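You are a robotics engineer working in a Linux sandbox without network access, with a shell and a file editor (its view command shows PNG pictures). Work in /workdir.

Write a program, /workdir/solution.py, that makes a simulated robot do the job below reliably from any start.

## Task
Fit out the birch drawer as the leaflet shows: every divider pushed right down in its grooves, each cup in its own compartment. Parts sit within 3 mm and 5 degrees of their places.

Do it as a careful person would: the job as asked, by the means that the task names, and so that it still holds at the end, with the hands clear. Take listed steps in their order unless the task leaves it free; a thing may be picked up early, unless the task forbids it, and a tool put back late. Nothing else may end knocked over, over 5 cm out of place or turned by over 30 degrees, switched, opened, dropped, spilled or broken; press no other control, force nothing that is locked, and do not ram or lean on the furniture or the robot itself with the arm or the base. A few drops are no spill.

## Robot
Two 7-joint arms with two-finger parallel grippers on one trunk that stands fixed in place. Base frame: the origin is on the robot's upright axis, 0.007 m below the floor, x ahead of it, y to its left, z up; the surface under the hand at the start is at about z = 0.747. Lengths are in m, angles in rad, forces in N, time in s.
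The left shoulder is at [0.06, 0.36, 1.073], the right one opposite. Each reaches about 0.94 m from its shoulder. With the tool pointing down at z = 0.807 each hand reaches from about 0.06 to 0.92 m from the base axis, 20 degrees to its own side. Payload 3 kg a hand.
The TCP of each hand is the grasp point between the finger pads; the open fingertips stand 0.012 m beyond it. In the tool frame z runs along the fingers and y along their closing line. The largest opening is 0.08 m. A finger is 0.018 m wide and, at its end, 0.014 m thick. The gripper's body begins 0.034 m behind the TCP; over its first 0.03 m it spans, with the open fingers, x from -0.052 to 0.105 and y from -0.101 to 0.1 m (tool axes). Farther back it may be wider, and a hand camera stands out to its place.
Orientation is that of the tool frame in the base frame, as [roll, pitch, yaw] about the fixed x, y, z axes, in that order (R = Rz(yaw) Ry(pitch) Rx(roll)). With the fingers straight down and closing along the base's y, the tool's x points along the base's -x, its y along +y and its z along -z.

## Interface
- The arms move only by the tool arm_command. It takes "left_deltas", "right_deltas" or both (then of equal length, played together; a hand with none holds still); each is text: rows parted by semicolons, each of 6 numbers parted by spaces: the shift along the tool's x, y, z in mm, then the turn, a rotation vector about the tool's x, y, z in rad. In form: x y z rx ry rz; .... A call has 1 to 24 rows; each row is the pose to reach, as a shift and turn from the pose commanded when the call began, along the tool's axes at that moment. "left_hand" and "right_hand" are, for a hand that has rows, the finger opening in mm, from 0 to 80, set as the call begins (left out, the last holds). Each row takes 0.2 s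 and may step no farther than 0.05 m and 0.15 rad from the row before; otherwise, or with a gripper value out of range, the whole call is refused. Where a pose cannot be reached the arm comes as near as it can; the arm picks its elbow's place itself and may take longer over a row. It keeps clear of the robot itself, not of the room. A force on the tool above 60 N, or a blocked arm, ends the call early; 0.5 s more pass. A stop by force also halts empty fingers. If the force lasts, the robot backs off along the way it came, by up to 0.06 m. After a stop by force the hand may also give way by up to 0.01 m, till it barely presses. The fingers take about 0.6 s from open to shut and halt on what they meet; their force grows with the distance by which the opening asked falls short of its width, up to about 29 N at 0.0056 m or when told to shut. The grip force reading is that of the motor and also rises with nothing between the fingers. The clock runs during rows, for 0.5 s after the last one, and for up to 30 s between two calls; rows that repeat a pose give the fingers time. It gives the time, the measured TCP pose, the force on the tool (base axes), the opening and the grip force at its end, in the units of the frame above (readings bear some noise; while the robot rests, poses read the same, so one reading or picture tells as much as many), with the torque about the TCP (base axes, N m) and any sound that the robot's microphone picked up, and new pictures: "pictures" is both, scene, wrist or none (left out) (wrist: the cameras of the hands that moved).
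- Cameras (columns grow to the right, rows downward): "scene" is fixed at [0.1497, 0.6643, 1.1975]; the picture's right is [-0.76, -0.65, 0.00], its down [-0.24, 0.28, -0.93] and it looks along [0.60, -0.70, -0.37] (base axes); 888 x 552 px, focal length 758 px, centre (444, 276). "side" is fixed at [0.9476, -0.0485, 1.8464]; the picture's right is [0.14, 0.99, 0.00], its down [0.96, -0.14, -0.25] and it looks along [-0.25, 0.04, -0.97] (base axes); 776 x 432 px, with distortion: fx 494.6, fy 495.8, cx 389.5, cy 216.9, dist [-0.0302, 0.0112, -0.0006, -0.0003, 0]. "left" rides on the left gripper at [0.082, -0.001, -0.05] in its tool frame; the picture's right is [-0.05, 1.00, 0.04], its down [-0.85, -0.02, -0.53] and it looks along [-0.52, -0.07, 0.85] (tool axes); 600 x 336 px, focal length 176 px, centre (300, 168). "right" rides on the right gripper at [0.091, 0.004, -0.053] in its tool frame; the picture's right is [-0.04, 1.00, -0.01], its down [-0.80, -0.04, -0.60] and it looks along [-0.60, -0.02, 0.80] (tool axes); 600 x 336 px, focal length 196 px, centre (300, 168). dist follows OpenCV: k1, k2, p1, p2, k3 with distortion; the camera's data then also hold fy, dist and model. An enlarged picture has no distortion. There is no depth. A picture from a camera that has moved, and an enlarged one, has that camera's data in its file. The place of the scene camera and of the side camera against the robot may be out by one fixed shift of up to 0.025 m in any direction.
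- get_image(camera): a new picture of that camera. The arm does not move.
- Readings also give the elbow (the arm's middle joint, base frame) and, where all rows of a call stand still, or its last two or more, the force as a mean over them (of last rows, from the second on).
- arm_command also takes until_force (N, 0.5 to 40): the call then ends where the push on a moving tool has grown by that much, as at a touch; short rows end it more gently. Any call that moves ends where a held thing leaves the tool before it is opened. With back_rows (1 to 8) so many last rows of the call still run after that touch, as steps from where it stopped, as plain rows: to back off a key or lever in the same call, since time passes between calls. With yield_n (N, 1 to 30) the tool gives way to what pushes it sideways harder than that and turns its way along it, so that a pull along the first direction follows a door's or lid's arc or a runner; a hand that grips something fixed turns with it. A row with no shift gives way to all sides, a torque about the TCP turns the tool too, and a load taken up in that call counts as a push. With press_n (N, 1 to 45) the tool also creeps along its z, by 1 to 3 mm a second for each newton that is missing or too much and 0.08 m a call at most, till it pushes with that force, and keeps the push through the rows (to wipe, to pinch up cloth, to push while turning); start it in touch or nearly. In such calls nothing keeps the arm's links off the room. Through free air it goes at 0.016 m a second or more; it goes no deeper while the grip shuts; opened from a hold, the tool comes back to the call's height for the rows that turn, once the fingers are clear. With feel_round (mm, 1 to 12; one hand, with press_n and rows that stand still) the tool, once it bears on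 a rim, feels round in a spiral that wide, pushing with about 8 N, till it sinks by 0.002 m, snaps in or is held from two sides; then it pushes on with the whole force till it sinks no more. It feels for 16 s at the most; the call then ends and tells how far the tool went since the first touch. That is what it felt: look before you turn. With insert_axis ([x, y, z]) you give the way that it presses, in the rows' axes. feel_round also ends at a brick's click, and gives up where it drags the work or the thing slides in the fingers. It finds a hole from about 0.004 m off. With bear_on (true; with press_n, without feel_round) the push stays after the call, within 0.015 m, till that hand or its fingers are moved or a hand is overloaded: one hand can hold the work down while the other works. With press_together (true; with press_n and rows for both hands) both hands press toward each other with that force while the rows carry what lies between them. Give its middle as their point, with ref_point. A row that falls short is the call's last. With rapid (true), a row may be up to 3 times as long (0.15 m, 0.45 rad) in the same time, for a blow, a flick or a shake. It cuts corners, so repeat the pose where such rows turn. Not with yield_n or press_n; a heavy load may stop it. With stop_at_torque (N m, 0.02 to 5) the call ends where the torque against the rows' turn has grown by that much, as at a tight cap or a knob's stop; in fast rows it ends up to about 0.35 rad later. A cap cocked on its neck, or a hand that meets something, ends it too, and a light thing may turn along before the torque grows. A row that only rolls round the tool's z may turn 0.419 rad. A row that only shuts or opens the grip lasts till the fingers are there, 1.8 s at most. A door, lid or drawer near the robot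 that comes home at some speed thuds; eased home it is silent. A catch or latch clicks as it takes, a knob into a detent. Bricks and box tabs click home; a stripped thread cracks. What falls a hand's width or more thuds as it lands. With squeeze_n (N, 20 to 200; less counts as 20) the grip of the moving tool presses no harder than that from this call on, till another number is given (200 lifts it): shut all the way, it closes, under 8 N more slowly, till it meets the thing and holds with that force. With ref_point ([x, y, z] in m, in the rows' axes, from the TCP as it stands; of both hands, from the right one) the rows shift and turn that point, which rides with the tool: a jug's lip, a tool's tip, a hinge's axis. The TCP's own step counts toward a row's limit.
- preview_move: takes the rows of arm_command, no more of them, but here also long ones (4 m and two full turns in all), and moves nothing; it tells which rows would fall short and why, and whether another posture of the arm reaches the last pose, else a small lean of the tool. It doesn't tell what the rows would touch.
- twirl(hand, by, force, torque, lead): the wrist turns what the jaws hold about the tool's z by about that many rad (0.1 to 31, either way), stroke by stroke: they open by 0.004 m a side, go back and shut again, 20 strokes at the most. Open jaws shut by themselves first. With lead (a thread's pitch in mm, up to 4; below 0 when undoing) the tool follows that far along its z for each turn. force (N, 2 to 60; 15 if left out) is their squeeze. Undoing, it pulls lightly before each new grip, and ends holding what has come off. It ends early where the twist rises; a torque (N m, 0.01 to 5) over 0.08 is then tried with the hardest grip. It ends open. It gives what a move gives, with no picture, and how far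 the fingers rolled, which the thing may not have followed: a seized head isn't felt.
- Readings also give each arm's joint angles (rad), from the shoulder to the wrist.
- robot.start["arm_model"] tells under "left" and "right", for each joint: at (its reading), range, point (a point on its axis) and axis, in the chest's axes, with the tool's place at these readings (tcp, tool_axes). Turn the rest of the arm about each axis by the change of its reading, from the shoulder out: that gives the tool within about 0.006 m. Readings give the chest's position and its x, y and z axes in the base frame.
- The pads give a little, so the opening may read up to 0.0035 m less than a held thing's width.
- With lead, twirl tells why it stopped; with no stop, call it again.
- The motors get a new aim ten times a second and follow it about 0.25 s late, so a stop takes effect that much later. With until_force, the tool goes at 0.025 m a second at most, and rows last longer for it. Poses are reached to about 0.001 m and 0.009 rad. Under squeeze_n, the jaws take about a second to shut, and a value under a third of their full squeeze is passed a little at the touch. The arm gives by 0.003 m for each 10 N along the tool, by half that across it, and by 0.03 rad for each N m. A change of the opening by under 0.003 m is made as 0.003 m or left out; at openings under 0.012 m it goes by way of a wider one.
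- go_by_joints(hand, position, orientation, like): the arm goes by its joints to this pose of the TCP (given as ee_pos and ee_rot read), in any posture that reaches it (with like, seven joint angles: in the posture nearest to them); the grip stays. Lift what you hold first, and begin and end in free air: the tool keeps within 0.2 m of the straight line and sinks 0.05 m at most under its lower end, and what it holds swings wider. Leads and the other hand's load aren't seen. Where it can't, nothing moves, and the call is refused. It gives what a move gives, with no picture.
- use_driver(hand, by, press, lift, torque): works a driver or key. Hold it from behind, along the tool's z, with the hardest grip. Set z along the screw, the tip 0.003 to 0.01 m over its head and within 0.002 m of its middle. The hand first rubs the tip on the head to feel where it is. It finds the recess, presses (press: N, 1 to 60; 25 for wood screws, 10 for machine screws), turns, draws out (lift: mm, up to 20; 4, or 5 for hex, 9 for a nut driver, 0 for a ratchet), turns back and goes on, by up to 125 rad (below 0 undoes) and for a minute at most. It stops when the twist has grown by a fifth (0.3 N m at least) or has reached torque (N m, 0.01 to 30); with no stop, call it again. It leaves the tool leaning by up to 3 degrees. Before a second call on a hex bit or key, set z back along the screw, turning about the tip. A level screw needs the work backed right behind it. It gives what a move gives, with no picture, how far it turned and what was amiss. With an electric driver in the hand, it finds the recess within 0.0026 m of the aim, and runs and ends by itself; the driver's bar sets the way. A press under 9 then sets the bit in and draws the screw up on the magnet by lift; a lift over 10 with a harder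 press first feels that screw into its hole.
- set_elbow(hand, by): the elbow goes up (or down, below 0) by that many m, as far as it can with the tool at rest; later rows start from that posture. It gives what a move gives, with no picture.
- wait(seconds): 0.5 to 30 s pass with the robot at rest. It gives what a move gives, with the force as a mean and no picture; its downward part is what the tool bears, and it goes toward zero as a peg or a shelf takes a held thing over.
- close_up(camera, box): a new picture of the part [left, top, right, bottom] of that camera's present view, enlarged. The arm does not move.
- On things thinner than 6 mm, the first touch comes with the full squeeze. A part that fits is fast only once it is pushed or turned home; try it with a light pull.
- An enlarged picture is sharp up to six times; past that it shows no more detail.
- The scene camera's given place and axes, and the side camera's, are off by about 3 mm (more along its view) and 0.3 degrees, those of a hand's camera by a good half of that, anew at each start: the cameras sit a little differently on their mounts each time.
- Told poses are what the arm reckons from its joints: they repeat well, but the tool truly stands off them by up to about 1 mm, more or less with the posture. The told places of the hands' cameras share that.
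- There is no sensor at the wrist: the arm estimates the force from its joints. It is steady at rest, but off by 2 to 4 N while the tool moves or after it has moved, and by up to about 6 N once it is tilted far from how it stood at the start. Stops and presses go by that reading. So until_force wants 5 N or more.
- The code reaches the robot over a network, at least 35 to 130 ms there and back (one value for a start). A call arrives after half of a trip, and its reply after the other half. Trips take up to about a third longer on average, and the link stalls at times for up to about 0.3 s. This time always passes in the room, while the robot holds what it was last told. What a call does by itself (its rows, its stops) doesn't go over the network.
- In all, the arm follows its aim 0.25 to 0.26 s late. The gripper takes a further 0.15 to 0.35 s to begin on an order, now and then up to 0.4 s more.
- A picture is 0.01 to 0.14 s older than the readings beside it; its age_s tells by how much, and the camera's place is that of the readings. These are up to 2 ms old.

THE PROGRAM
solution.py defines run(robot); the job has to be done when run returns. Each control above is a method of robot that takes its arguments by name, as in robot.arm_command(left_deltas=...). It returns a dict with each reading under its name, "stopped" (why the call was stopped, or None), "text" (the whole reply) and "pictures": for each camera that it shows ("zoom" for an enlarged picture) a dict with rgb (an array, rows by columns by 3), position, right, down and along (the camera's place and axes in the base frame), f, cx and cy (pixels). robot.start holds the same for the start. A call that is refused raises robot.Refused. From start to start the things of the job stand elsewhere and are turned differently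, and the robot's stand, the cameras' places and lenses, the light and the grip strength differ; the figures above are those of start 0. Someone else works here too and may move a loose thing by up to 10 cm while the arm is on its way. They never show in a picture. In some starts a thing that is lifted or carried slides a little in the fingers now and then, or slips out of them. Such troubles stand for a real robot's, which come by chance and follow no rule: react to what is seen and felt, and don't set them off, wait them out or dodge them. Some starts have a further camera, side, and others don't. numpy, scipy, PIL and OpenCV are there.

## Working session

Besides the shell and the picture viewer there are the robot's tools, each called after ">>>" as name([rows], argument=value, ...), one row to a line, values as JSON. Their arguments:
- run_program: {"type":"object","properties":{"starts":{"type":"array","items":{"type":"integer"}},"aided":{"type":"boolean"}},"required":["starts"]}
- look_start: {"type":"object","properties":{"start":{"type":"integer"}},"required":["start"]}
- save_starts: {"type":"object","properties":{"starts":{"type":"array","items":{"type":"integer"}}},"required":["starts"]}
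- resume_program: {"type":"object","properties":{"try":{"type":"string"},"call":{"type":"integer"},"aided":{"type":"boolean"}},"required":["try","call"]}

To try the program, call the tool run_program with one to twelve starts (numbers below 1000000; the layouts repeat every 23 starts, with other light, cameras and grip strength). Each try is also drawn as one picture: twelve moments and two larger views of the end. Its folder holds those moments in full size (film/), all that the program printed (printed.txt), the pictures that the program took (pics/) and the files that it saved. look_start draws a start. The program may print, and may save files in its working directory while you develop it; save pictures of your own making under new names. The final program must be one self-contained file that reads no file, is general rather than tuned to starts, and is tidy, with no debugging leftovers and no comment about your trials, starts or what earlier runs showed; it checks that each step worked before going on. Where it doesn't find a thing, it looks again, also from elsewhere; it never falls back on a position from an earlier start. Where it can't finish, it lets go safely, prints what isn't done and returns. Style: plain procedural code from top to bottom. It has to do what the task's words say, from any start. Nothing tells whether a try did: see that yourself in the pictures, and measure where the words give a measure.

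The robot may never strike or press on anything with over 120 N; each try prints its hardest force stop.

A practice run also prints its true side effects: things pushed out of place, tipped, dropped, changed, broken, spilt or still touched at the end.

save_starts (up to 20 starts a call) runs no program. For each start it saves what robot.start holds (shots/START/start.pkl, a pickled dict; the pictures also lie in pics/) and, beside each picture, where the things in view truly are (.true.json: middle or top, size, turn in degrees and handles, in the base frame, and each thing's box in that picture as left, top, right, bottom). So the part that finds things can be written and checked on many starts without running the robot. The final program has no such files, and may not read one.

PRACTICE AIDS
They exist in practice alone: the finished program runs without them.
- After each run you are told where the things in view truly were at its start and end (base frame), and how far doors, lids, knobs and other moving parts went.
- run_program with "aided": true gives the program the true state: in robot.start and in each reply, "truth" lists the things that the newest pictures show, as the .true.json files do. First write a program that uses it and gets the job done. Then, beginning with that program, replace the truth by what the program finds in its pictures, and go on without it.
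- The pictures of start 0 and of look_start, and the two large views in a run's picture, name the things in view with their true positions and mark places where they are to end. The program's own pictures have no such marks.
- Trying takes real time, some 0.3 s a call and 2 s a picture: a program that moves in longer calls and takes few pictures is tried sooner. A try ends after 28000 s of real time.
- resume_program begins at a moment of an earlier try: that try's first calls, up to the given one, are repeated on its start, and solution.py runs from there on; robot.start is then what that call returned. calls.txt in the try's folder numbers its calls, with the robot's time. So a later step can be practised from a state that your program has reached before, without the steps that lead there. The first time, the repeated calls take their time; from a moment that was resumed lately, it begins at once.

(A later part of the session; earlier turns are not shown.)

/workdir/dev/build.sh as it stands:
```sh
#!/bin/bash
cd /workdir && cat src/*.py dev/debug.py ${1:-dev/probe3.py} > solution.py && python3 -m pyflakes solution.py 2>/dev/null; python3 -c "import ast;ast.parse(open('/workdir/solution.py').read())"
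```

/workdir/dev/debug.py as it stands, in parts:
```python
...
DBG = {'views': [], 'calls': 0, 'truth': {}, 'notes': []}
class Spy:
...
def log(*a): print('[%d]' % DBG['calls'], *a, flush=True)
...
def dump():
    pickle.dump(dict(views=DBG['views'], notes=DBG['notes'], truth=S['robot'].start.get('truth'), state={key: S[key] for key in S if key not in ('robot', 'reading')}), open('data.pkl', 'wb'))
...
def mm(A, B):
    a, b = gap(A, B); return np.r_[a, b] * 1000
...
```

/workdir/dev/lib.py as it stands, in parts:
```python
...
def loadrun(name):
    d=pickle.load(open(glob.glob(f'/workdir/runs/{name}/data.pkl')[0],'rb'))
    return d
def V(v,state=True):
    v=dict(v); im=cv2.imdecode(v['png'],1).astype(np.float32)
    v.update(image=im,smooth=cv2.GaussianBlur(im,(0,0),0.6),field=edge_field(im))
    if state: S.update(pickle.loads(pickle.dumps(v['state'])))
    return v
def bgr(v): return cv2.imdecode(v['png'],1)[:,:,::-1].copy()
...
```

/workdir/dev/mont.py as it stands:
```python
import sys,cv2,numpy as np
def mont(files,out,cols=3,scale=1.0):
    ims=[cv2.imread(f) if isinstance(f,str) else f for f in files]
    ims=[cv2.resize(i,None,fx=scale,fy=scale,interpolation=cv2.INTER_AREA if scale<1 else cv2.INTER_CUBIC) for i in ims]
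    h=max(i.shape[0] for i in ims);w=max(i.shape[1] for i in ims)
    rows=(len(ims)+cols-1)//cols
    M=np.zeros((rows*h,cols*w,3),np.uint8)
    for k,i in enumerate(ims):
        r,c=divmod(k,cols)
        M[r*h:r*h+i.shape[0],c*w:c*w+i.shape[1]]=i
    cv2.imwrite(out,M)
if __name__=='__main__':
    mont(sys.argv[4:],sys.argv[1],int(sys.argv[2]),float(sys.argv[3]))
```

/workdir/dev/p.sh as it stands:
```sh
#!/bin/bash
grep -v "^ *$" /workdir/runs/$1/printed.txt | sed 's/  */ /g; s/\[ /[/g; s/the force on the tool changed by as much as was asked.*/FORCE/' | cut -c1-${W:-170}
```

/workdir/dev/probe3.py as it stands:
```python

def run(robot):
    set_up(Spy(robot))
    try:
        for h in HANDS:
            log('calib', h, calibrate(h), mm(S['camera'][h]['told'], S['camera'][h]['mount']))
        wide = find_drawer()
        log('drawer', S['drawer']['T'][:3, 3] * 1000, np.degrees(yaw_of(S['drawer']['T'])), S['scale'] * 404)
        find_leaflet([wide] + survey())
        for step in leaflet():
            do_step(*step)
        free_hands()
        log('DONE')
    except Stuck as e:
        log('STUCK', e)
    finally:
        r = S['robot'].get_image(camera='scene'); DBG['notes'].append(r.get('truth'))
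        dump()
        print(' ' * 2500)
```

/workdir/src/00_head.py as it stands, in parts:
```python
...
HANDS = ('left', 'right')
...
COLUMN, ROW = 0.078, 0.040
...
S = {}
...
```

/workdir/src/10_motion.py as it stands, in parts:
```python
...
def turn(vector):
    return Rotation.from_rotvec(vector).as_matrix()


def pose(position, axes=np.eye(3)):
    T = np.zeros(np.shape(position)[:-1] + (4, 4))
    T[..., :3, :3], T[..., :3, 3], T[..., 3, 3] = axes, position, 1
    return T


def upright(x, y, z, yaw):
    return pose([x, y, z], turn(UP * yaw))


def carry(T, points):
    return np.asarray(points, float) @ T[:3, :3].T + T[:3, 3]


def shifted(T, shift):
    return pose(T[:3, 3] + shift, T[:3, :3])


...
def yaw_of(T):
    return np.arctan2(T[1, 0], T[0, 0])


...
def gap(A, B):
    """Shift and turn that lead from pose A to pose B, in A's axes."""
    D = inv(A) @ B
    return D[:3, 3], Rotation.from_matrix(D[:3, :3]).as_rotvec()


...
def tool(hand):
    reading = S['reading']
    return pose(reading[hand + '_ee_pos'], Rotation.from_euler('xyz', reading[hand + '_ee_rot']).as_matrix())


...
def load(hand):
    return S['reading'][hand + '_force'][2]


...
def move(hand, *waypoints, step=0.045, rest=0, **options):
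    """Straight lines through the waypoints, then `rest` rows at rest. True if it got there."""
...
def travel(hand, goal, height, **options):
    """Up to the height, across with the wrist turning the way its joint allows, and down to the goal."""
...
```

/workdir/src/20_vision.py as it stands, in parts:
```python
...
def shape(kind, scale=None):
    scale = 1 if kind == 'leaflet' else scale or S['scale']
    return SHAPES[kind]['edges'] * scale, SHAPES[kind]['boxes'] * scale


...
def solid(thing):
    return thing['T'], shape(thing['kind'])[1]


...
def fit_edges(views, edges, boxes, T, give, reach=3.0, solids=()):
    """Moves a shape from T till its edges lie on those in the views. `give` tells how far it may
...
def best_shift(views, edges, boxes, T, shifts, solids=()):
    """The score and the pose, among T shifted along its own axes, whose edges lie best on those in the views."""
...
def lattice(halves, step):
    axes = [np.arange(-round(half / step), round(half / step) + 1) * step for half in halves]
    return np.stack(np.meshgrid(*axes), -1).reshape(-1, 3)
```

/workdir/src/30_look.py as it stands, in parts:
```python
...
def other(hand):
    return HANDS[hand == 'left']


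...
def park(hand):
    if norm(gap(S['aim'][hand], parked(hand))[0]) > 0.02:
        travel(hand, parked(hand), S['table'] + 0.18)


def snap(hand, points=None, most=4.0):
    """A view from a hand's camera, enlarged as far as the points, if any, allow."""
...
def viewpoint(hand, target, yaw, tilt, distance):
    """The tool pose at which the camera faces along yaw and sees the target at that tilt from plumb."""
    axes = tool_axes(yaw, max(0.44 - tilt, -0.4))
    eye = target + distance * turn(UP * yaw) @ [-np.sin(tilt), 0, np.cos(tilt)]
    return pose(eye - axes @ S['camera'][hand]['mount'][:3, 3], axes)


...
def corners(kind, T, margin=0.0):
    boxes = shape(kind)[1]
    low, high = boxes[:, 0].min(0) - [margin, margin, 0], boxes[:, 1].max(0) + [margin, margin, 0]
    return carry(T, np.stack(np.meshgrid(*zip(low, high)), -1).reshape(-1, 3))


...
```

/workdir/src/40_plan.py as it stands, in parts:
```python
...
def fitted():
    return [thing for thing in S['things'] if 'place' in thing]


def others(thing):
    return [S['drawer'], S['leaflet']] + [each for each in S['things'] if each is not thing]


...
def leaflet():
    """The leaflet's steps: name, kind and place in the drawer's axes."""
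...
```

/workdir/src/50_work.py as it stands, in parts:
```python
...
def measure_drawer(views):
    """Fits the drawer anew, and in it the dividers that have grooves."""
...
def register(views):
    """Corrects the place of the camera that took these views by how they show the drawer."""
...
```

```bash
cd /workdir && cat > dev/rb.sh <<'E'
#!/bin/bash
# rb.sh RUN CALL probe : build with the state saved at that call's view
cd /workdir && python3 - "$1" "$2" <<'P'
import sys,pickle,base64
d=pickle.load(open('/workdir/runs/%s/data.pkl'%sys.argv[1],'rb'))
v=[v for v in d['views'] if v['call']<=int(sys.argv[2])][-1]; print('state from',v['call'],v['by'])
open('/workdir/dev/state.py','w').write('''
import base64
STATE=%r
def restore(robot):
    S.update(pickle.loads(base64.b64decode(STATE))); S.update(robot=Spy(robot), reading=robot.start); DBG['calls']=%s
    for h in HANDS:
        if norm(gap(S['aim'][h], tool(h))[0]) > 0.005: S['aim'][h], S['trust'][h] = tool(h), 0
'''%(base64.b64encode(pickle.dumps(v['state'])),sys.argv[2]))
P
cat dev/state.py $3 > /tmp/probe.py; dev/build.sh /tmp/probe.py
E
chmod +x dev/rb.sh
cat > dev/probe6.py <<'E'

def run(robot):
    restore(robot)
    thing = [t for t in S['things'] if 'held' in t][0]; hand = thing['hand']
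    base = S['aim'][hand] @ thing['held']; R = base[:3, :3]
    def go(x, y, z, tag='', **k):
        move(hand, base @ pose(np.array([x, y, z]) / 1000) @ inv(thing['held']), step=0.002, rest=2, touching=True, **k)
        log(tag, 'cmd', x, y, z, 'at', mm(base, tool(hand) @ thing['held']), 'F', np.array(S['reading'][hand + '_force']) @ R)
    go(0, 0, 0)
    for x in (-1, -2, -3, -4, -5, -3, -1, 1, 3, -2): go(x, 0, 0, 'x')
    for y in (1.5, 3, 0, -1.5, -3, 0): go(-2, y, 0, 'y')
    for z in (-2, -4, -6, -9, -12): go(-2, 0, z, 'z')
    for z in (-6, -3, 0, 3): go(-2, 0, z, 'up')
    print(' ' * 2500)
E
dev/rb.sh 019_start75 299 dev/probe6.py
```

```text
state from 299 side_views
```

>>> resume_program(try="019_start75", call=299)

```text
start 75: the program ran to its end; ended at 642 s after 26 calls; force stops 0; side effects: org stop4 is still touched; picture: runs/020_start75/film.png
truly, at the start (base frame, m): birch drawer middle [0.617, 0.023, 0.775], turned -87.0 degrees; long drawer rail middle [0.84, -0.038, 0.773], turned 100.0 degrees; grooved divider middle [0.718, 0.416, 0.773], turned 138.0 degrees; grooved divider middle [0.698, 0.373, 0.773], turned 139.0 degrees; grooved divider middle [0.657, 0.349, 0.773], turned 138.0 degrees; grooved divider middle [0.627, 0.315, 0.773], turned 138.0 degrees; short divider middle [0.532, -0.289, 0.773], turned -93.0 degrees; short divider middle [0.574, -0.291, 0.773], turned -93.0 degrees; short divider middle [0.616, -0.293, 0.773], turned -93.0 degrees; short divider middle [0.658, -0.295, 0.773], turned -93.0 degrees; short divider middle [0.7, -0.297, 0.773], turned -93.0 degrees; short divider middle [0.743, -0.299, 0.773], turned -93.0 degrees; short divider middle [0.785, -0.301, 0.773],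 turned -93.0 degrees; white organizer cup middle [0.752, -0.402, 0.775], turned -91.0 degrees; blue organizer cup middle [0.622, -0.419, 0.775], turned 13.0 degrees; red organizer cup middle [0.912, -0.404, 0.775], turned -82.0 degrees
truly, at the end (base frame, m): birch drawer middle [0.619, 0.022, 0.775], turned -87.0 degrees; long drawer rail middle [0.667, 0.024, 0.773], turned 93.0 degrees; grooved divider middle [0.588, -0.098, 0.773], turned -177.0 degrees; grooved divider middle [0.584, -0.02, 0.773], turned -177.0 degrees; grooved divider middle [0.579, 0.059, 0.773], turned -177.0 degrees; grooved divider middle [0.574, 0.137, 0.773], turned -177.0 degrees; short divider middle [0.699, 0.144, 0.773], turned -176.0 degrees; short divider middle [0.704, 0.066, 0.773], turned -176.0 degrees; short divider middle [0.708, -0.012, 0.773], turned -176.0 degrees; short divider middle [0.571, 0.176, 0.773], turned -86.0 degrees; short divider middle [0.617, 0.099, 0.813], turned -87.0 degrees; short divider middle [0.742, -0.299, 0.773], turned -93.0 degrees; short divider middle [0.785, -0.301, 0.773], turned -93.0 degrees; white organizer cup middle [0.752, -0.402, 0.775], turned -91.0 degrees; blue organizer cup middle [0.622, -0.419, 0.775], turned 13.0 degrees; red organizer cup middle [0.912, -0.404, 0.775], turned -82.0 degrees
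```

```bash
cd /workdir && ls runs | tail -2; dev/p.sh $(ls runs | tail -1)
```

```text
019_start99
020_start75
[300] cmd 0 0 0 at [-0.12 -0.02 2.7 0.58 4.17 1.28] F [0.18 -0.41 3.3 ]
[301] x cmd -1 0 0 at [-0.23 -0.23 2.7 2.76 4.17 1.29] F [1.51 0.21 3.6 ]
[302] x cmd -2 0 0 at [-0.31 0.1 2.7 0.58 4.17 1.28] F [2.54 -1.15 2.7 ]
[303] x cmd -3 0 0 at [-1.41 0.12 2.8 -0.43 4.16 3.28] F [3.53 -1.4 2.9 ]
[304] x cmd -4 0 0 at [-2.31 0.07 2.8 -0.43 4.16 3.28] F [5.69 -2.12 2.3 ]
[305] x cmd -5 0 0 at [-2.34 0.18 2.8 -0.43 2.16 4.28] F [7.09 -2.2 2. ]
[306] x cmd -3 0 0 at [-2.17 -0.22 2.7 2.76 2.17 1.29] F [2.32 0.37 3.5 ]
[307] x cmd -1 0 0 at [-1.67 -0.25 2.6 2.76 2.17 1.29] F [-0.86 0.74 4.3 ]
[308] x cmd 1 0 0 at [-0.43 -0.22 2.4 2.76 4.17 1.29] F [-1.46 0.88 4.4 ]
[309] x cmd 3 0 0 at [0.05 -0.45 2.4 2.77 4.17 -0.71] F [-5.15 1.18 5.3 ]
[310] x cmd -2 0 0 at [-0.81 0.09 2.4 -0.42 4.17 1.28] F [2.67 -0.55 4.1 ]
[311] y cmd -2 1.5 0 at [-1.1 0.2 2.4 -3.43 4.15 3.27] F [3.31 -3.49 2.8 ]
[312] y cmd -2 3 0 at [-1.38 0.37 2.7 -7.43 4.14 4.26] F [2.66 -6.26 2.39]
[313] y cmd -2 0 0 at [-1.31 0.19 2.6 1.58 4.17 1.28] F [1.19 -0.17 3.7 ]
[314] y cmd -2 -1.5 0 at [-1.34 -0.2 2.4 4.76 4.17 1.29] F [-0.03 1.3 4.9 ]
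[315] y cmd -2 -3 0 at [-1.2 -0.6 2.4 7.76 2.19 4.31] F [0.16 4.69 5.71]
[316] y cmd -2 0 0 at [-1.25 -0.01 2.4 1.76 2.17 1.28] F [1.77 -0.6 3.8 ]
[317] z cmd -2 0 -2 at [-1.26 -0.25 2.4 -2.42 2.16 1.27] F [0.77 -0.55 6.8 ]
[318] z cmd -2 0 -4 at [-1.16 -0.33 2.4 -4.42 2.16 1.26] F [-0.01 -0.11 10. ]
[319] z cmd -2 0 -6 at [-0.84 -0.67 1.6 -2.42 1.16 1.27] F [-0.57 0.62 12.3 ]
[320] z cmd -2 0 -9 at [-0.77 -0.58 0.5 -2.42 2.16 3.27] F [-2.29 2.21 16.1 ]
[321] z cmd -2 0 -12 at [-0.55 -0.79 0.3 -2.42 1.15 5.27] F [-4.09 4.01 20.9 ]
[322] up cmd -2 0 -6 at [-0.64 -0.58 0.3 -2.42 1.16 3.27] F [-1.28 0.56 10.5 ]
[323] up cmd -2 0 -3 at [-0.61 -0.19 0.3 -2.42 1.16 1.27] F [0.02 -1.31 5. ]
[324] up cmd -2 0 0 at [-1.1 0.14 0.5 -2.42 1.16 3.27] F [1.3 -3.68 -0.3 ]
[325] up cmd -2 0 3 at [-1.4 0.23 0.6 -0.42 1.16 3.27] F [2.73 -3.15 -5. ]
```

```bash
cd /workdir && cat > dev/t26.py <<'E'
exec(open('/workdir/dev/lib.py').read())
np.set_printoptions(precision=1)
log=lambda *a:None
for run in sys.argv[1:]:
  d=loadrun(run); print(run)
  for v in [v for v in d['views'] if v['by']=='hover'][9:13]:
    v=V(v); measure_drawer([v]); out=[]
    for t in fitted():
        if t['kind']=='grooved':
            N=S['drawer']['T']@t['place']; 
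            if t['place'][0,0]<0: N=N@upright(0,0,0,np.pi)
            T,_,sh=fit_edges([v],*shape('grooved'),N,[0.001,0.001,0,0.02,0,0.01,0],solids=[solid(e) for e in others(t)])
            p=carry(inv(N)@T,[[0.08,0,0.045],[-0.08,0,0.045]])*1000
            out.append('x%4.1f y%4.1f %4.1f lean%3.0f'%(p[0,0]-80,p[0,1],p[1,1],mm(N,T)[3]))
    print(v['call'],' | '.join(out))
E
python3 dev/t26.py 019_start75 019_start73 019_start97 019_start96
```

```text
019_start75
294 x 0.0 y-0.0  0.0 lean -0 | x-0.0 y-0.0  0.0 lean  0 | x 1.2 y-0.7  0.3 lean  0 | x 1.4 y-0.8  0.1 lean 10
340 x 1.2 y 1.2  0.4 lean  1 | x 1.3 y 1.2  0.4 lean  9 | x 1.3 y 1.2  0.3 lean  9 | x-0.2 y 0.1  0.2 lean -2
386 x 1.3 y 1.1  0.2 lean  6 | x-0.4 y 1.1  0.5 lean  9 | x 0.0 y 0.0  0.0 lean -0 | x 0.7 y 0.1 -0.0 lean  3
418 x 1.0 y 0.6  0.3 lean-25 | x 1.3 y 0.9 -0.2 lean-20 | x 1.3 y 0.6 -0.2 lean-11 | x 0.9 y 1.1  0.3 lean -8
019_start73
279 x-0.0 y 0.0 -0.0 lean  0 | x-0.0 y 0.0 -0.0 lean  0 | x 0.9 y-0.3  0.2 lean -1 | x 0.5 y-0.3  0.0 lean 10
325 x 1.4 y 1.7  0.5 lean  1 | x-0.2 y 0.6  0.2 lean 13 | x 1.2 y 1.1  0.6 lean  9 | x 0.3 y 0.6  0.2 lean  1
384 x 1.1 y 2.2  0.2 lean  1 | x 1.0 y 0.9  0.7 lean 16 | x 0.0 y-0.0 -0.0 lean -0 | x 0.3 y 0.3 -0.1 lean -1
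406 x-0.0 y 0.0 -0.0 lean  0 | x-0.0 y-0.0  0.0 lean -0 | x 0.6 y 0.5 -0.1 lean -4 | x 0.1 y 0.3  0.5 lean  6
019_start97
260 x 0.4 y 0.4  0.0 lean -1 | x 0.4 y 0.3  0.3 lean 10 | x 0.7 y 0.2  0.1 lean  8 | x-0.0 y-0.0  0.0 lean  0
281 x 0.4 y 0.8  0.2 lean 12 | x 0.1 y 0.7  0.6 lean -8 | x 0.8 y 1.0  0.5 lean  7 | x 0.2 y 0.7  0.4 lean  2
302 x-0.8 y 0.9 -0.0 lean 11 | x 0.2 y-0.9 -1.0 lean  8 | x 0.5 y 0.2  0.1 lean -2 | x 0.1 y 1.0 -0.1 lean 10
019_start96
256 x 1.3 y-0.8  0.0 lean  2 | x 0.0 y-0.0  0.0 lean -0 | x 0.0 y 0.0 -0.0 lean -0 | x 0.0 y 0.0  0.0 lean  0
277 x 1.2 y-0.8  0.1 lean  9 | x 1.0 y-1.1 -0.4 lean  2 | x 0.6 y-0.4  0.6 lean -2 | x 0.0 y-0.0 -0.0 lean  0
299 x-1.4 y 0.2  0.5 lean -3 | x 1.3 y 0.7  0.3 lean  8 | x 1.2 y 1.4  0.5 lean -1 | x 1.4 y 0.6  0.3 lean  1
321 x 0.3 y 0.4  0.0 lean  1 | x-0.1 y 1.1  0.5 lean 10 | x 1.0 y 0.6  0.7 lean -6 | x 1.1 y 1.0  0.1 lean  7
```

```bash
cd /workdir && cat > dev/probe6.py <<'E'

def run(robot):
    restore(robot)
    thing = [t for t in S['things'] if 'held' in t][0]; hand = thing['hand']
    base0 = tool(hand) @ thing['held']; R = base0[:3, :3]; D = S['drawer']['T'][:3, :3]; s = S['scale']
    def P(x, y, z): return base @ pose(np.array([x, y, z]) / 1000) @ inv(thing['held'])
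    def go(x, y, z, tag='', **k):
        move(hand, P(x, y, z), step=0.003, rest=1, touching=True, **k)
        log(tag, 'cmd', x, y, z, 'at', mm(base, tool(hand) @ thing['held'])[:3], 'F', np.array(S['reading'][hand + '_force']) @ R)
    base = base0
    go(0, 0, 25)
    for row, col in ((0, 0), (-1, 0), (-2, 0), (0, -1), (0, 1)):
        base = shifted(base0, D @ [row * ROW * s, col * COLUMN * s, 0])
        move(hand, P(0, 0, 25), rest=2); log('----', row, col)
        if col == 1: move(hand, P(0, 0, 14), *[P(0, y * 1.5, z) for y, z in zip([0] + [1, 1, -1, -1] * 3 + [0], np.linspace(13, 9, 14))], touching=True)
        go(0, 0, 4.5)
        move(hand, *[P(0, y * 1.5, z) for y, z in zip([0] + [1, 1, -1, -1] * 3 + [0], np.linspace(3, -1, 14))], touching=True)
        for z in (-1, -4, -8): go(0, 0, z, 'z')
        snap(hand, corners('short', base, 0.01), 6)
        go(0, 0, 4, 'up'); go(0, 0, 25)
    dump()
    print(' ' * 2500)
E
dev/rb.sh 019_start75 299 dev/probe6.py
```

```text
state from 299 side_views
```

>>> resume_program(try="019_start75", call=299)

```text
start 75: the program ran to its end; ended at 685 s after 47 calls; force stops 0; side effects: org stop4 is still touched; picture: runs/021_start75/film.png
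truly, at the start (base frame, m): birch drawer middle [0.617, 0.023, 0.775], turned -87.0 degrees; long drawer rail middle [0.84, -0.038, 0.773], turned 100.0 degrees; grooved divider middle [0.718, 0.416, 0.773], turned 138.0 degrees; grooved divider middle [0.698, 0.373, 0.773], turned 139.0 degrees; grooved divider middle [0.657, 0.349, 0.773], turned 138.0 degrees; grooved divider middle [0.627, 0.315, 0.773], turned 138.0 degrees; short divider middle [0.532, -0.289, 0.773], turned -93.0 degrees; short divider middle [0.574, -0.291, 0.773], turned -93.0 degrees; short divider middle [0.616, -0.293, 0.773], turned -93.0 degrees; short divider middle [0.658, -0.295, 0.773], turned -93.0 degrees; short divider middle [0.7, -0.297, 0.773], turned -93.0 degrees; short divider middle [0.743, -0.299, 0.773], turned -93.0 degrees; short divider middle [0.785, -0.301, 0.773], turned -93.0 degrees; white organizer cup middle [0.752, -0.402, 0.775], turned -91.0 degrees; blue organizer cup middle [0.622, -0.419, 0.775], turned 13.0 degrees; red organizer cup middle [0.912, -0.404, 0.775], turned -82.0 degrees
truly, at the end (base frame, m): birch drawer middle [0.617, 0.021, 0.775], turned -86.0 degrees; long drawer rail middle [0.665, 0.025, 0.773], turned 94.0 degrees; grooved divider middle [0.587, -0.099, 0.773], turned -176.0 degrees; grooved divider middle [0.582, -0.02, 0.773], turned -176.0 degrees; grooved divider middle [0.577, 0.058, 0.773], turned -176.0 degrees; grooved divider middle [0.571, 0.136, 0.773], turned -176.0 degrees; short divider middle [0.696, 0.144, 0.773], turned -176.0 degrees; short divider middle [0.701, 0.066, 0.773], turned -177.0 degrees; short divider middle [0.707, -0.012, 0.773], turned -177.0 degrees; short divider middle [0.568, 0.174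, 0.773], turned -85.0 degrees; short divider middle [0.612, 0.182, 0.842], turned -87.0 degrees; short divider middle [0.742, -0.299, 0.773], turned -93.0 degrees; short divider middle [0.785, -0.301, 0.773], turned -93.0 degrees; white organizer cup middle [0.752, -0.402, 0.775], turned -91.0 degrees; blue organizer cup middle [0.622, -0.419, 0.775], turned 13.0 degrees; red organizer cup middle [0.912, -0.404, 0.775], turned -82.0 degrees
```

```bash
cd /workdir && ls runs | tail -1; dev/p.sh $(ls runs | tail -1) | grep -v "cmd 0 0 25"
```

```text
021_start75
[301] ---- 0 0
[302] cmd 0 0 4.5 at [0.26 0.53 5.1 ] F [0.36 1.28 1.3 ]
[304] z cmd 0 0 -1 at [0.38 0.18 -0.1 ] F [0.35 -0.72 2. ]
[305] z cmd 0 0 -4 at [0.85 -0.44 0.11] F [-0.57 1.44 7.8 ]
[306] z cmd 0 0 -8 at [0.85 -0.65 -0.29] F [-0.09 1.71 12.6 ]
[308] up cmd 0 0 4 at [-0.34 0.26 -0.3 ] F [1.47 -3.19 -7.39]
[310] ---- -1 0
[311] cmd 0 0 4.5 at [0.07 0.56 4.85] F [0.31 2.09 0.9 ]
[313] z cmd 0 0 -1 at [0.62 0.42 0.95] F [-0.81 2.15 3.99]
[314] z cmd 0 0 -4 at [0.76 0.32 0.65] F [-0.54 3.74 7.39]
[315] z cmd 0 0 -8 at [0.94 -0. -1.64] F [-1.95 4.12 12.58]
[317] up cmd 0 0 4 at [-0.26 0.74 -1.75] F [3.36 -2. -9.68]
[319] ---- -2 0
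[320] cmd 0 0 4.5 at [-0.13 0.14 4.8 ] F [0.23 0.49 -0.2 ]
[322] z cmd 0 0 -1 at [0.76 -0.86 2.51] F [-0.51 0.73 7.2 ]
[323] z cmd 0 0 -4 at [1.06 -1.05 2.31] F [-2.3 1.33 10.88]
[324] z cmd 0 0 -8 at [0.77 -1.12 1.41] F [-5.6 4.03 18.16]
[326] up cmd 0 0 4 at [0.07 0.14 4.4 ] F [-0.28 0.32 -0.3 ]
[328] ---- 0 -1
[329] cmd 0 0 4.5 at [0.53 0.49 4.86] F [-0.08 0.41 0.1 ]
[331] z cmd 0 0 -1 at [-0.21 0.57 0.76] F [-1.67 2.8 3.79]
[332] z cmd 0 0 -4 at [-0.29 0.47 0.66] F [-2.89 4.97 9.48]
[333] z cmd 0 0 -8 at [-0.24 0.1 0.56] F [-3.67 6.02 16.07]
[335] up cmd 0 0 4 at [0.6 -0.26 4.36] F [0.97 -0.56 -0.59]
[337] ---- 0 1
[339] cmd 0 0 4.5 at [0.98 -0.47 11.05] F [-3.14 2.28 9.38]
[341] z cmd 0 0 -1 at [1.61 -2.4 9.76] F [-2.88 2.37 15.98]
[342] z cmd 0 0 -4 at [0.6 -2.61 8.65] F [-7.31 4.12 19.25]
[343] z cmd 0 0 -8 at [-0.61 -3.07 6.25] F [-11.13 4.14 21.62]
[345] up cmd 0 0 4 at [0.12 -1.14 6.65] F [-0.33 -0.18 3.5 ]
```

```bash
cd /workdir && cat > dev/t27.py <<'E'
exec(open('/workdir/dev/lib.py').read())
log=lambda *a:None
for run in sys.argv[1:]:
  d=loadrun(run); print(run)
  groups={}
  for v in d['views']:
    if v['by']=='side_views': groups.setdefault(sum('place' in t for t in v['state']['things']),[]).append(v)
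  for n,hosts in ((1,[0]),(2,[0]),(5,[0]),(8,[1]),(9,[1,2]),(10,[3,4]),(11,[4])):
    out=[]
    for v in groups[n][:2]+groups[n][-1:]:
        v=V(v); register([v]); H=sorted([t for t in fitted() if t['kind']!='short'],key=lambda t:(t['kind']!='rail',-t['place'][1,3])); o=[]
        for i in hosts:
            t=H[i]; N=S['drawer']['T']@leaflet()[i][2]; so=[solid(e) for e in others(t)]
            T=best_shift([v],*shape(t['kind']),N,lattice([0.002,0.002,0],0.0002),so)[1]
            T,_,sh=fit_edges([v],*shape(t['kind']),T,[0.001,0.001,0,0.02,0,0.01,0],solids=so)
            p=carry(inv(N)@T,[[0,0,0.045],[0,0,0]])*1000
            o.append('x%4.1f top%4.1f bot%4.1f'%(p[0,0],p[0,1],p[1,1]))
        out.append(' , '.join(o))
    print(n+1,' | '.join(out))
E
python3 dev/t27.py 019_start75 019_start93 019_start97
```

```text
019_start75
2 x-1.0 top-0.8 bot-0.9 | x-0.7 top-0.8 bot-1.0 | x-0.7 top-0.8 bot-1.1
3 x-1.1 top-0.5 bot-0.9 | x-0.7 top-0.7 bot-0.9 | x-0.3 top-0.9 bot-1.1
6 x-0.9 top-0.4 bot-0.2 | x-1.7 top-0.2 bot-0.0 | x-1.7 top-0.3 bot-0.2
9 x 1.0 top-0.3 bot-0.9 | x 0.9 top-0.4 bot-0.8 | x 1.0 top-0.3 bot-0.8
10 x 0.9 top-0.2 bot-0.3 , x 1.4 top-0.1 bot-1.2 | x 1.1 top 0.5 bot-0.3 , x 1.3 top-0.1 bot-0.8 | x 1.1 top 0.5 bot-0.3 , x 1.4 top 0.0 bot-0.9
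11 x 1.4 top 0.9 bot 0.6 , x 1.4 top 0.7 bot 0.3 | x 1.4 top 1.0 bot 0.5 , x 1.2 top 0.7 bot 0.3 | x 1.3 top 0.9 bot 0.6 , x 1.0 top 0.9 bot 0.6
12 x 1.2 top 0.6 bot 0.8 | x 1.3 top 0.6 bot 0.8 | x 1.1 top 0.5 bot 0.8
019_start93
2 x 0.1 top-0.6 bot-0.7 | x 0.3 top-0.6 bot-0.9 | x 0.5 top-0.7 bot-1.0
3 x 0.1 top-0.4 bot-0.8 | x 1.3 top-0.7 bot-1.0 | x 1.2 top-0.4 bot-0.7
6 x-0.6 top-0.1 bot-0.0 | x-0.4 top-0.2 bot-0.2 | x-0.8 top-0.1 bot-0.1
9 x 1.1 top-0.6 bot-0.7 | x 1.0 top-0.6 bot-0.5 | x 0.7 top-0.6 bot-0.3
10 x 1.0 top 0.2 bot 0.2 , x 0.8 top-0.2 bot-0.4 | x 0.3 top 0.4 bot 0.4 , x 0.9 top-0.4 bot-0.4 | x 1.0 top 0.2 bot-0.0 , x 1.2 top-0.2 bot-0.7
11 x 1.3 top 0.7 bot 0.7 , x 1.5 top 0.4 bot 0.3 | x 1.3 top 0.8 bot 0.5 , x 1.7 top 0.1 bot 0.3 | x 1.2 top 0.7 bot 0.8 , x 1.1 top 0.6 bot 0.4
12 x 1.1 top 0.7 bot 0.5 | x 1.3 top 0.7 bot 0.5 | x 1.5 top 0.6 bot 0.6
019_start97
2 x-0.9 top-0.1 bot-0.3 | x-0.7 top-0.3 bot-0.6 | x-0.5 top-0.3 bot-0.5
3 x-0.5 top-0.8 bot-1.0 | x 0.2 top-0.8 bot-0.7 | x-0.2 top-0.7 bot-0.7
6 x 0.0 top-0.3 bot 0.1 | x-0.7 top-0.4 bot-0.2 | x-0.2 top-0.3 bot-0.0
9 x 0.5 top 0.0 bot-0.2 | x 0.8 top-0.1 bot-0.4 | x 0.3 top-0.0 bot 0.2
10 x 0.2 top 0.3 bot 0.2 , x 0.7 top 0.3 bot-0.1 | x 0.2 top 0.3 bot 0.3 , x 0.9 top 0.2 bot-0.1 | x 0.5 top 0.3 bot 0.1 , x 0.9 top 0.2 bot-0.2
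11 x 0.8 top 0.6 bot 0.5 , x 0.7 top 0.3 bot 0.2 | x 0.5 top 0.6 bot 0.5 , x 0.6 top-0.0 bot 0.2 | x 0.5 top 0.8 bot 0.9 , x 0.4 top 0.5 bot 0.6
12 x 0.2 top 0.6 bot 0.4 | x 0.5 top 0.6 bot 0.4 | x 0.5 top 0.5 bot 0.4
```

```bash
cd /workdir && for k in 99 73 102 75; do echo "== $k"; W=110 dev/p.sh 019_start$k | grep -E "depth|pressed|proud" | python3 -c "
import sys,re
out=[]
for l in sys.stdin:
    n=[float(x) for x in re.findall(r'-?\d+\.\d*',l)]
    if 'depth' in l: out.append(['%.1f'%n[0]])
    elif 'pressed' in l: out[-1].append('(F%.0f lat %.0f %.0f)'%(n[8],n[0],n[1]))
    else: out[-1].append('%.1f/%.1f'%tuple(n))
for i,o in enumerate(out):
    if float(o[0])>3: print(i+1,' '.join(o))
"; done
```

```text
== 99
2 8.9 (F3 lat 0 -1) -0.7/-0.1
3 4.5 (F4 lat -1 -1) -0.2/0.1
4 9.7 (F2 lat -1 -1) 4.9/4.2 (F6 lat -1 -1) 0.0/0.1
5 9.8 (F3 lat -1 -1) 8.4/8.4 (F6 lat -1 -0) 0.1/0.1
10 37.7 (F4 lat -1 -4) 28.9/29.0 (F4 lat -0 -2) 28.2/28.5 (F6 lat -1 -2) 27.4/27.5 (F5 lat 0 -2) 25.2/25.4 (F41 lat -0 -3) -0.2/-0.0
11 36.4 (F5 lat -1 4) 24.9/24.6 (F5 lat -1 1) -0.0/-0.1
== 73
2 11.9 (F2 lat -5 -3) 3.5/0.1 (F5 lat -5 -3) 0.4/0.2
3 12.1 (F-1 lat -2 -2) 0.7/5.4 (F2 lat -4 -5) 0.7/0.3
5 10.5 (F4 lat -5 1) 0.8/-0.3
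10 41.0 (F4 lat -0 -7) 36.3/37.0 (F5 lat -2 -6) 35.0/35.3 (F5 lat -1 -6) 34.6/34.7 (F4 lat -2 -6) 32.0/32.1 (F5 lat -2 -6) 30.2/30.4
11 40.3 (F5 lat -1 -5) 36.0/36.3 (F4 lat 0 -4) 34.5/32.9 (F6 lat -2 -5) 31.7/32.7 (F6 lat 0 -4) 30.5/27.6 (F6 lat -2 -4) 25.8/27.6
== 102
2 11.0 (F3 lat -2 -1) 0.2/0.2
3 11.4 (F5 lat -0 -0) 0.3/-0.0
4 12.3 (F0 lat -1 -1) 10.2/9.1 (F6 lat -0 -0) -0.1/6.9 (F4 lat -3 -1) 0.1/-0.0
5 12.7 (F4 lat -1 -1) -0.1/-0.3
8 11.9 (F3 lat -1 0) 0.0/-0.1
10 36.8 (F19 lat -1 -1) 0.1/0.2
11 37.4 (F22 lat -1 -1) 0.0/-0.0
12 13.6 (F3 lat 0 -1) -0.2/-0.1
== 75
2 6.4 (F2 lat -1 -0) 0.4/0.3
3 12.9 (F1 lat -1 -0) 4.8/5.5 (F4 lat -0 -1) 3.9/2.2 (F6 lat -0 -1) 0.7/2.4 (F4 lat -1 -0) 0.6/0.2
4 10.7 (F-0 lat -1 -0) 3.9/3.8 (F1 lat -1 -0) 2.8/2.1 (F4 lat -2 -1) 0.5/1.8 (F5 lat -1 -0) 0.4/0.5
5 11.6 (F3 lat -1 -1) 11.5/11.2 (F5 lat -2 -1) -0.0/-0.7
10 41.2 (F5 lat -1 -6) 36.0/35.9 (F3 lat -0 -2) 35.6/35.7 (F4 lat -1 -4) 35.0/34.7 (F3 lat -1 -5) 34.0/34.5 (F4 lat -1 -5) 33.7/33.9
11 41.0 (F4 lat -1 -4) 36.8/36.7 (F5 lat -1 -1) 35.5/36.1 (F1 lat -0 -5) 35.1/34.9 (F5 lat -1 -5) 34.5/34.7 (F4 lat -1 -5) 34.1/34.4
```

```bash
cd /workdir && cat > dev/probe6.py <<'E'

def run(robot):
    restore(robot)
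    for t in S['things']: t.pop('held', None)
    D = S['drawer']['T']; s = S['scale']
    pts = [(0.001, 0.0405), (0.001, 0.1155), (-0.122, 0.039), (0.047, 0.039), (0.122, 0.039), (0.047, 0.192), (-0.039, 0.118), (-0.039, 0.192)]
    park('right')
    for x, y in pts:
        P = carry(D, np.array([x, y, 0.051]) * s)
        goal = viewpoint('left', P, yaw_of(D), 0.0, 0.17)
        travel('left', goal, S['table'] + 0.18, rest=2, width=0.08)
        snap('left', P[None], 6)
    dump()
    print(' ' * 2500)
E
dev/rb.sh 019_start75 331 dev/probe6.py
```

```text
state from 331 side_views
```

>>> resume_program(try="019_start75", call=331)

```text
start 75: the program ran to its end; ended at 678 s after 17 calls; force stops 0; side effects: none; picture: runs/022_start75/film.png
truly, at the start (base frame, m): birch drawer middle [0.617, 0.023, 0.775], turned -87.0 degrees; long drawer rail middle [0.84, -0.038, 0.773], turned 100.0 degrees; grooved divider middle [0.718, 0.416, 0.773], turned 138.0 degrees; grooved divider middle [0.698, 0.373, 0.773], turned 139.0 degrees; grooved divider middle [0.657, 0.349, 0.773], turned 138.0 degrees; grooved divider middle [0.627, 0.315, 0.773], turned 138.0 degrees; short divider middle [0.532, -0.289, 0.773], turned -93.0 degrees; short divider middle [0.574, -0.291, 0.773], turned -93.0 degrees; short divider middle [0.616, -0.293, 0.773], turned -93.0 degrees; short divider middle [0.658, -0.295, 0.773], turned -93.0 degrees; short divider middle [0.7, -0.297, 0.773], turned -93.0 degrees; short divider middle [0.743, -0.299, 0.773], turned -93.0 degrees; short divider middle [0.785, -0.301, 0.773], turned -93.0 degrees; white organizer cup middle [0.752, -0.402, 0.775], turned -91.0 degrees; blue organizer cup middle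 [0.622, -0.419, 0.775], turned 13.0 degrees; red organizer cup middle [0.912, -0.404, 0.775], turned -82.0 degrees
truly, at the end (base frame, m): birch drawer middle [0.619, 0.022, 0.775], turned -87.0 degrees; long drawer rail middle [0.667, 0.026, 0.773], turned 93.0 degrees; grooved divider middle [0.588, -0.097, 0.773], turned -176.0 degrees; grooved divider middle [0.584, -0.019, 0.773], turned -176.0 degrees; grooved divider middle [0.579, 0.06, 0.773], turned -176.0 degrees; grooved divider middle [0.574, 0.138, 0.773], turned -176.0 degrees; short divider middle [0.699, 0.145, 0.773], turned -177.0 degrees; short divider middle [0.704, 0.067, 0.773], turned -177.0 degrees; short divider middle [0.708, -0.011, 0.773], turned -177.0 degrees; short divider middle [0.571, 0.176, 0.773], turned -86.0 degrees; short divider middle [0.618, 0.103, 0.806], turned -86.0 degrees; short divider middle [0.742, -0.299, 0.773], turned -93.0 degrees; short divider middle [0.785, -0.301, 0.773], turned -93.0 degrees; white organizer cup middle [0.752, -0.402, 0.775], turned -91.0 degrees; blue organizer cup middle [0.622, -0.419, 0.775], turned 13.0 degrees; red organizer cup middle [0.912, -0.404, 0.775], turned -82.0 degrees
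```

```bash
cd /workdir && python3 - <<'E'
exec(open('/workdir/dev/lib.py').read())
d=loadrun('022_start75')
mont([bgr(v)[78:258,210:390] for v in d['views']],'dev/a.png',4,2.0)
E
```

```text
(no output)
```

View /workdir/dev/a.png

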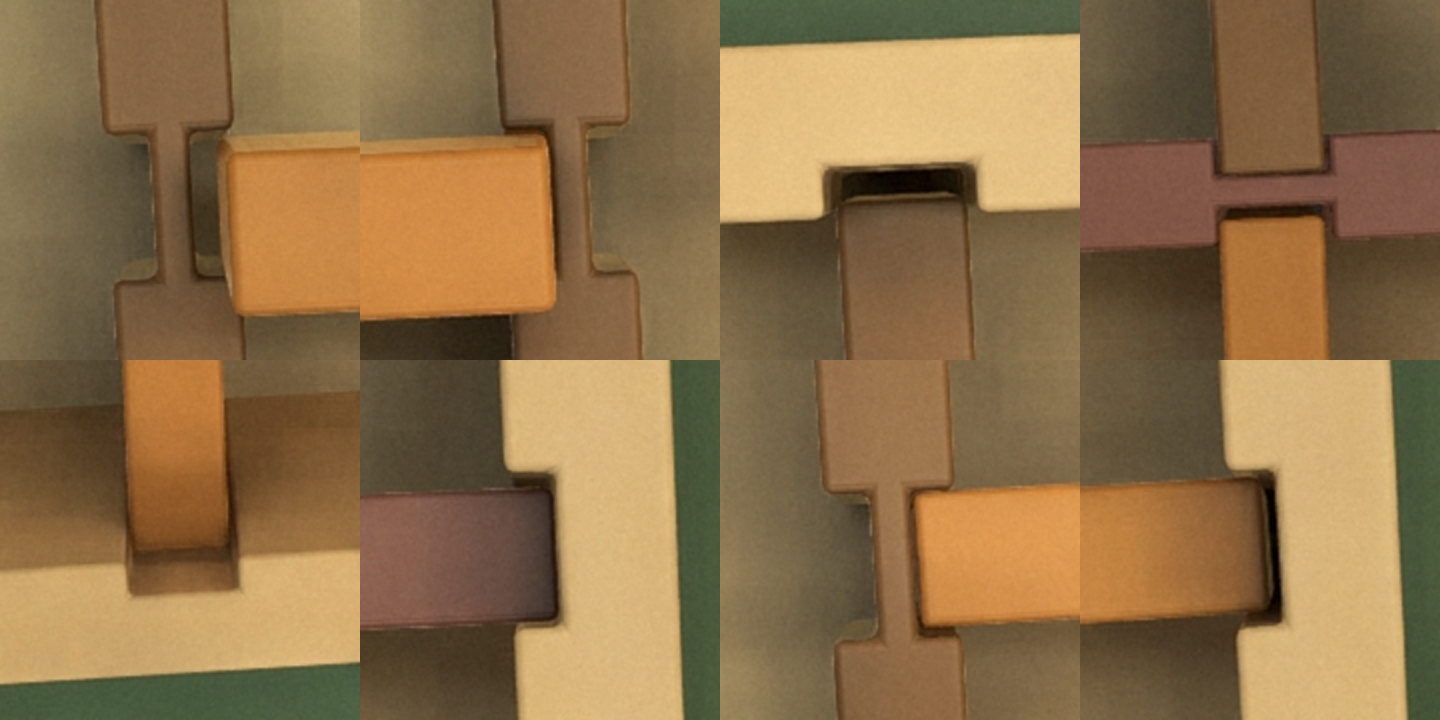

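```bash
cd /workdir && cat > dev/probe6.py <<'E'

def run(robot):
    restore(robot)
    thing = [t for t in S['things'] if 'held' in t][0]; hand = thing['hand']
    base = tool(hand) @ thing['held']; R = base[:3, :3]
    def P(x, y, z, r=(0, 0, 0)): return base @ pose(np.array([x, y, z]) / 1000, turn(r)) @ inv(thing['held'])
    def tell(tag): log(tag, 'at', mm(base, tool(hand) @ thing['held']), 'F', np.array(S['reading'][hand + '_force']) @ R)
    for name, amp in (('x', [6, 0, 0, 0, 0]), ('y', [0, 5, 0, 0, 0]), ('roll', [0, 0, 0.06, 0, 0]), ('pitch', [0, 0, 0, 0.04, 0]), ('yaw', [0, 0, 0, 0, 0.06])):
        move(hand, P(0, 0, 25), step=0.004, rest=2)
        move(hand, P(0, 0, 4.5), *[P(0, y * 1.5, z) for y, z in zip([0] + [1, 1, -1, -1] * 3 + [0], np.linspace(3, -1, 14))], P(0, 0, -5), rest=1, touching=True)
        tell('--- in')
        for k in (0.5, 1, 1):
            z = mm(base, tool(hand) @ thing['held'])[2] - 5
            a = np.array(amp) * k
            move(hand, *[P(a[0] * w, a[1] * w, z, a[2:] * w) for w in [0.7, 1, 0.7, 0, -0.7, -1, -0.7, 0] * 2], rest=1, touching=True)
            tell('%s %.1f' % (name, k))
    print(' ' * 2500)
E
dev/rb.sh 019_start75 299 dev/probe6.py
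```

```text
state from 299 side_views
```

>>> resume_program(try="019_start75", call=299)

```text
start 75: the program ran to its end; ended at 703 s after 25 calls; force stops 0; side effects: org stop4 is still touched; picture: runs/023_start75/film.png
truly, at the start (base frame, m): birch drawer middle [0.617, 0.023, 0.775], turned -87.0 degrees; long drawer rail middle [0.84, -0.038, 0.773], turned 100.0 degrees; grooved divider middle [0.718, 0.416, 0.773], turned 138.0 degrees; grooved divider middle [0.698, 0.373, 0.773], turned 139.0 degrees; grooved divider middle [0.657, 0.349, 0.773], turned 138.0 degrees; grooved divider middle [0.627, 0.315, 0.773], turned 138.0 degrees; short divider middle [0.532, -0.289, 0.773], turned -93.0 degrees; short divider middle [0.574, -0.291, 0.773], turned -93.0 degrees; short divider middle [0.616, -0.293, 0.773], turned -93.0 degrees; short divider middle [0.658, -0.295, 0.773], turned -93.0 degrees; short divider middle [0.7, -0.297, 0.773], turned -93.0 degrees; short divider middle [0.743, -0.299, 0.773], turned -93.0 degrees; short divider middle [0.785, -0.301, 0.773], turned -93.0 degrees; white organizer cup middle [0.752, -0.402, 0.775], turned -91.0 degrees; blue organizer cup middle [0.622, -0.419, 0.775], turned 13.0 degrees; red organizer cup middle [0.912, -0.404, 0.775], turned -82.0 degrees
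truly, at the end (base frame, m): birch drawer middle [0.619, 0.022, 0.775], turned -87.0 degrees; long drawer rail middle [0.667, 0.025, 0.773], turned 93.0 degrees; grooved divider middle [0.588, -0.098, 0.773], turned -177.0 degrees; grooved divider middle [0.584, -0.019, 0.773], turned -177.0 degrees; grooved divider middle [0.579, 0.059, 0.773], turned -177.0 degrees; grooved divider middle [0.575, 0.137, 0.773], turned -177.0 degrees; short divider middle [0.7, 0.144, 0.773], turned -177.0 degrees; short divider middle [0.704, 0.066, 0.773], turned -177.0 degrees; short divider middle [0.709, -0.012, 0.773], turned -177.0 degrees; short divider middle [0.572, 0.176, 0.773], turned -86.0 degrees; short divider middle [0.617, 0.1, 0.795], turned -87.0 degrees; short divider middle [0.742, -0.299, 0.773], turned -93.0 degrees; short divider middle [0.785, -0.301, 0.773], turned -93.0 degrees; white organizer cup middle [0.752, -0.402, 0.775], turned -91.0 degrees; blue organizer cup middle [0.622, -0.419, 0.775], turned 13.0 degrees; red organizer cup middle [0.912, -0.404, 0.775], turned -82.0 degrees
```

```bash
cd /workdir && ls runs | tail -1; dev/p.sh $(ls runs | tail -1)
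```

```text
023_start75
[301] --- in at [0.74 -0.5 0.01 1. -2. 0.01] F [-2.04 2.22 8.89]
[302] x 0.5 at [0.41 -0.58 -0.5 1. -4. 0.01] F [-1.86 1.51 6.79]
[303] x 1.0 at [-0.33 -0.13 -1.7 -1.19 1. 0.99] F [0.82 1.06 5.71]
[304] x 1.0 at [-0.24 -0.43 -2.7 -1.19 1. 0.99] F [-1.26 1.58 7.59]
[306] --- in at [-0.33 1.39 -5.3 4.98 1.01 3.02] F [0.03 2.4 1.3 ]
[307] y 0.5 at [0.39 1.25 -10.2 4.98 1.01 3.02] F [-0.6 3.64 0.19]
[308] y 1.0 at [-0.39 -0.92 -14.9 -1. 1. -0. ] F [-0.08 -1.5 -1.2 ]
[309] y 1.0 at [0.28 -0.36 -19.8 -1. 1. -0. ] F [-0.23 -0.69 -0.8 ]
[311] --- in at [-0.31 -0.15 -5.4 1. 1. 0. ] F [-0.02 -0.4 0.2 ]
[312] roll 0.5 at [0.05 -0.48 -10.3 -2.19 -0. -0.01] F [0.79 -0.35 -1.59]
[313] roll 1.0 at [0.17 0.02 -15. 1. 1. 0. ] F [0.85 -1.15 -1.59]
[314] roll 1.0 at [0.15 -0.11 -20. 3. 2. 0.01] F [-0.73 -0.56 -0.9 ]
[316] --- in at [-0.06 -0.05 -5.6 -4.19 -0. -0.02] F [1.12 0.24 -0.09]
[317] pitch 0.5 at [0.33 -0.44 -10.2 -6.18 -2.01 -0.03] F [-1.73 -0.6 -1.01]
[318] pitch 1.0 at [0.45 -0.29 -14.8 1. -2. 0.01] F [-0.45 0.73 -1.5 ]
[319] pitch 1.0 at [0.29 -0.27 -19.9 -4.19 1. -0.02] F [-0.7 -0.06 -0.7 ]
[321] --- in at [0.2 -0.16 -5.2 -4.17 1. -2.02] F [0.11 -0.01 -1.2 ]
[322] yaw 0.5 at [0.12 -0.39 -10.7 -2.17 1. -2.01] F [-0.25 -0.89 0.3 ]
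[323] yaw 1.0 at [0.39 -0.37 -16. -1.11 -0. -11.01] F [-0.16 0.61 -0.6 ]
[324] yaw 1.0 at [0.12 -0.39 -20.9 -2.19 -0. 0.99] F [-0.7 -1.76 0.2 ]
```

```bash
cd /workdir && cat > dev/probe6.py <<'E'

def run(robot):
    restore(robot)
    thing = [t for t in S['things'] if 'held' in t][0]; hand = thing['hand']
    base = tool(hand) @ thing['held']; R = base[:3, :3]
    def P(x, y, z, r=(0, 0, 0)): return base @ pose(np.array([x, y, z]) / 1000, turn(r)) @ inv(thing['held'])
    def tell(tag): log(tag, 'at', mm(base, tool(hand) @ thing['held'])[:3], 'F', np.array(S['reading'][hand + '_force']) @ R)
    def enter():
        move(hand, P(0, 0, 25), step=0.004, rest=2)
        move(hand, P(0, 0, 4.5), *[P(0, y * 1.5, z) for y, z in zip([0] + [1, 1, -1, -1] * 3 + [0], np.linspace(3, -1, 14))], P(0, 0, -5), rest=1, touching=True)
        tell('--- in')
    enter()
    for k in (0.5, 1, 1):
        z = mm(base, tool(hand) @ thing['held'])[2] - 5
        move(hand, *[P(6 * k * w, 0, z) for w in [0.7, 1, 0.7, 0, -0.7, -1, -0.7, 0] * 2], rest=1, touching=True)
    snap(other(hand), corners('short', base, 0.012), 5)
    for x, y in ((3.5, 0), (-3.5, 0), (3.5, 3), (-3.5, -3), (3.5, -3)):
        enter()
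        snap(other(hand), corners('short', base, 0.012), 5)
        for xx, yy, z in ((x, y, -5), (x, y, -10), (0, 0, -10), (0, 0, -15), (-x, 0, -15), (0, 0, -20)):
            move(hand, P(xx, yy, z), step=0.002, rest=1, touching=True); tell((xx, yy, z))
    dump()
    print(' ' * 2500)
E
dev/rb.sh 019_start75 299 dev/probe6.py
```

```text
state from 299 side_views
```

>>> resume_program(try="019_start75", call=299)

```text
start 75: the program ran to its end; ended at 705 s after 51 calls; force stops 0; side effects: org stop4 is still touched; picture: runs/024_start75/film.png
truly, at the start (base frame, m): birch drawer middle [0.617, 0.023, 0.775], turned -87.0 degrees; long drawer rail middle [0.84, -0.038, 0.773], turned 100.0 degrees; grooved divider middle [0.718, 0.416, 0.773], turned 138.0 degrees; grooved divider middle [0.698, 0.373, 0.773], turned 139.0 degrees; grooved divider middle [0.657, 0.349, 0.773], turned 138.0 degrees; grooved divider middle [0.627, 0.315, 0.773], turned 138.0 degrees; short divider middle [0.532, -0.289, 0.773], turned -93.0 degrees; short divider middle [0.574, -0.291, 0.773], turned -93.0 degrees; short divider middle [0.616, -0.293, 0.773], turned -93.0 degrees; short divider middle [0.658, -0.295, 0.773], turned -93.0 degrees; short divider middle [0.7, -0.297, 0.773], turned -93.0 degrees; short divider middle [0.743, -0.299, 0.773], turned -93.0 degrees; short divider middle [0.785, -0.301, 0.773], turned -93.0 degrees; white organizer cup middle [0.752, -0.402, 0.775], turned -91.0 degrees; blue organizer cup middle [0.622, -0.419, 0.775], turned 13.0 degrees; red organizer cup middle [0.912, -0.404, 0.775], turned -82.0 degrees
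truly, at the end (base frame, m): birch drawer middle [0.62, 0.022, 0.775], turned -87.0 degrees; long drawer rail middle [0.667, 0.024, 0.773], turned 93.0 degrees; grooved divider middle [0.589, -0.098, 0.773], turned -177.0 degrees; grooved divider middle [0.584, -0.019, 0.773], turned -177.0 degrees; grooved divider middle [0.58, 0.059, 0.773], turned -177.0 degrees; grooved divider middle [0.575, 0.137, 0.773], turned -177.0 degrees; short divider middle [0.701, 0.145, 0.773], turned -176.0 degrees; short divider middle [0.705, 0.066, 0.773], turned -176.0 degrees; short divider middle [0.709, -0.012, 0.773], turned -176.0 degrees; short divider middle [0.573, 0.177, 0.773], turned -86.0 degrees; short divider middle [0.617, 0.1, 0.796], turned -87.0 degrees; short divider middle [0.742, -0.299, 0.773], turned -93.0 degrees; short divider middle [0.785, -0.301, 0.773], turned -93.0 degrees; white organizer cup middle [0.752, -0.402, 0.775], turned -91.0 degrees; blue organizer cup middle [0.622, -0.419, 0.775], turned 13.0 degrees; red organizer cup middle [0.912, -0.404, 0.775], turned -82.0 degrees
```

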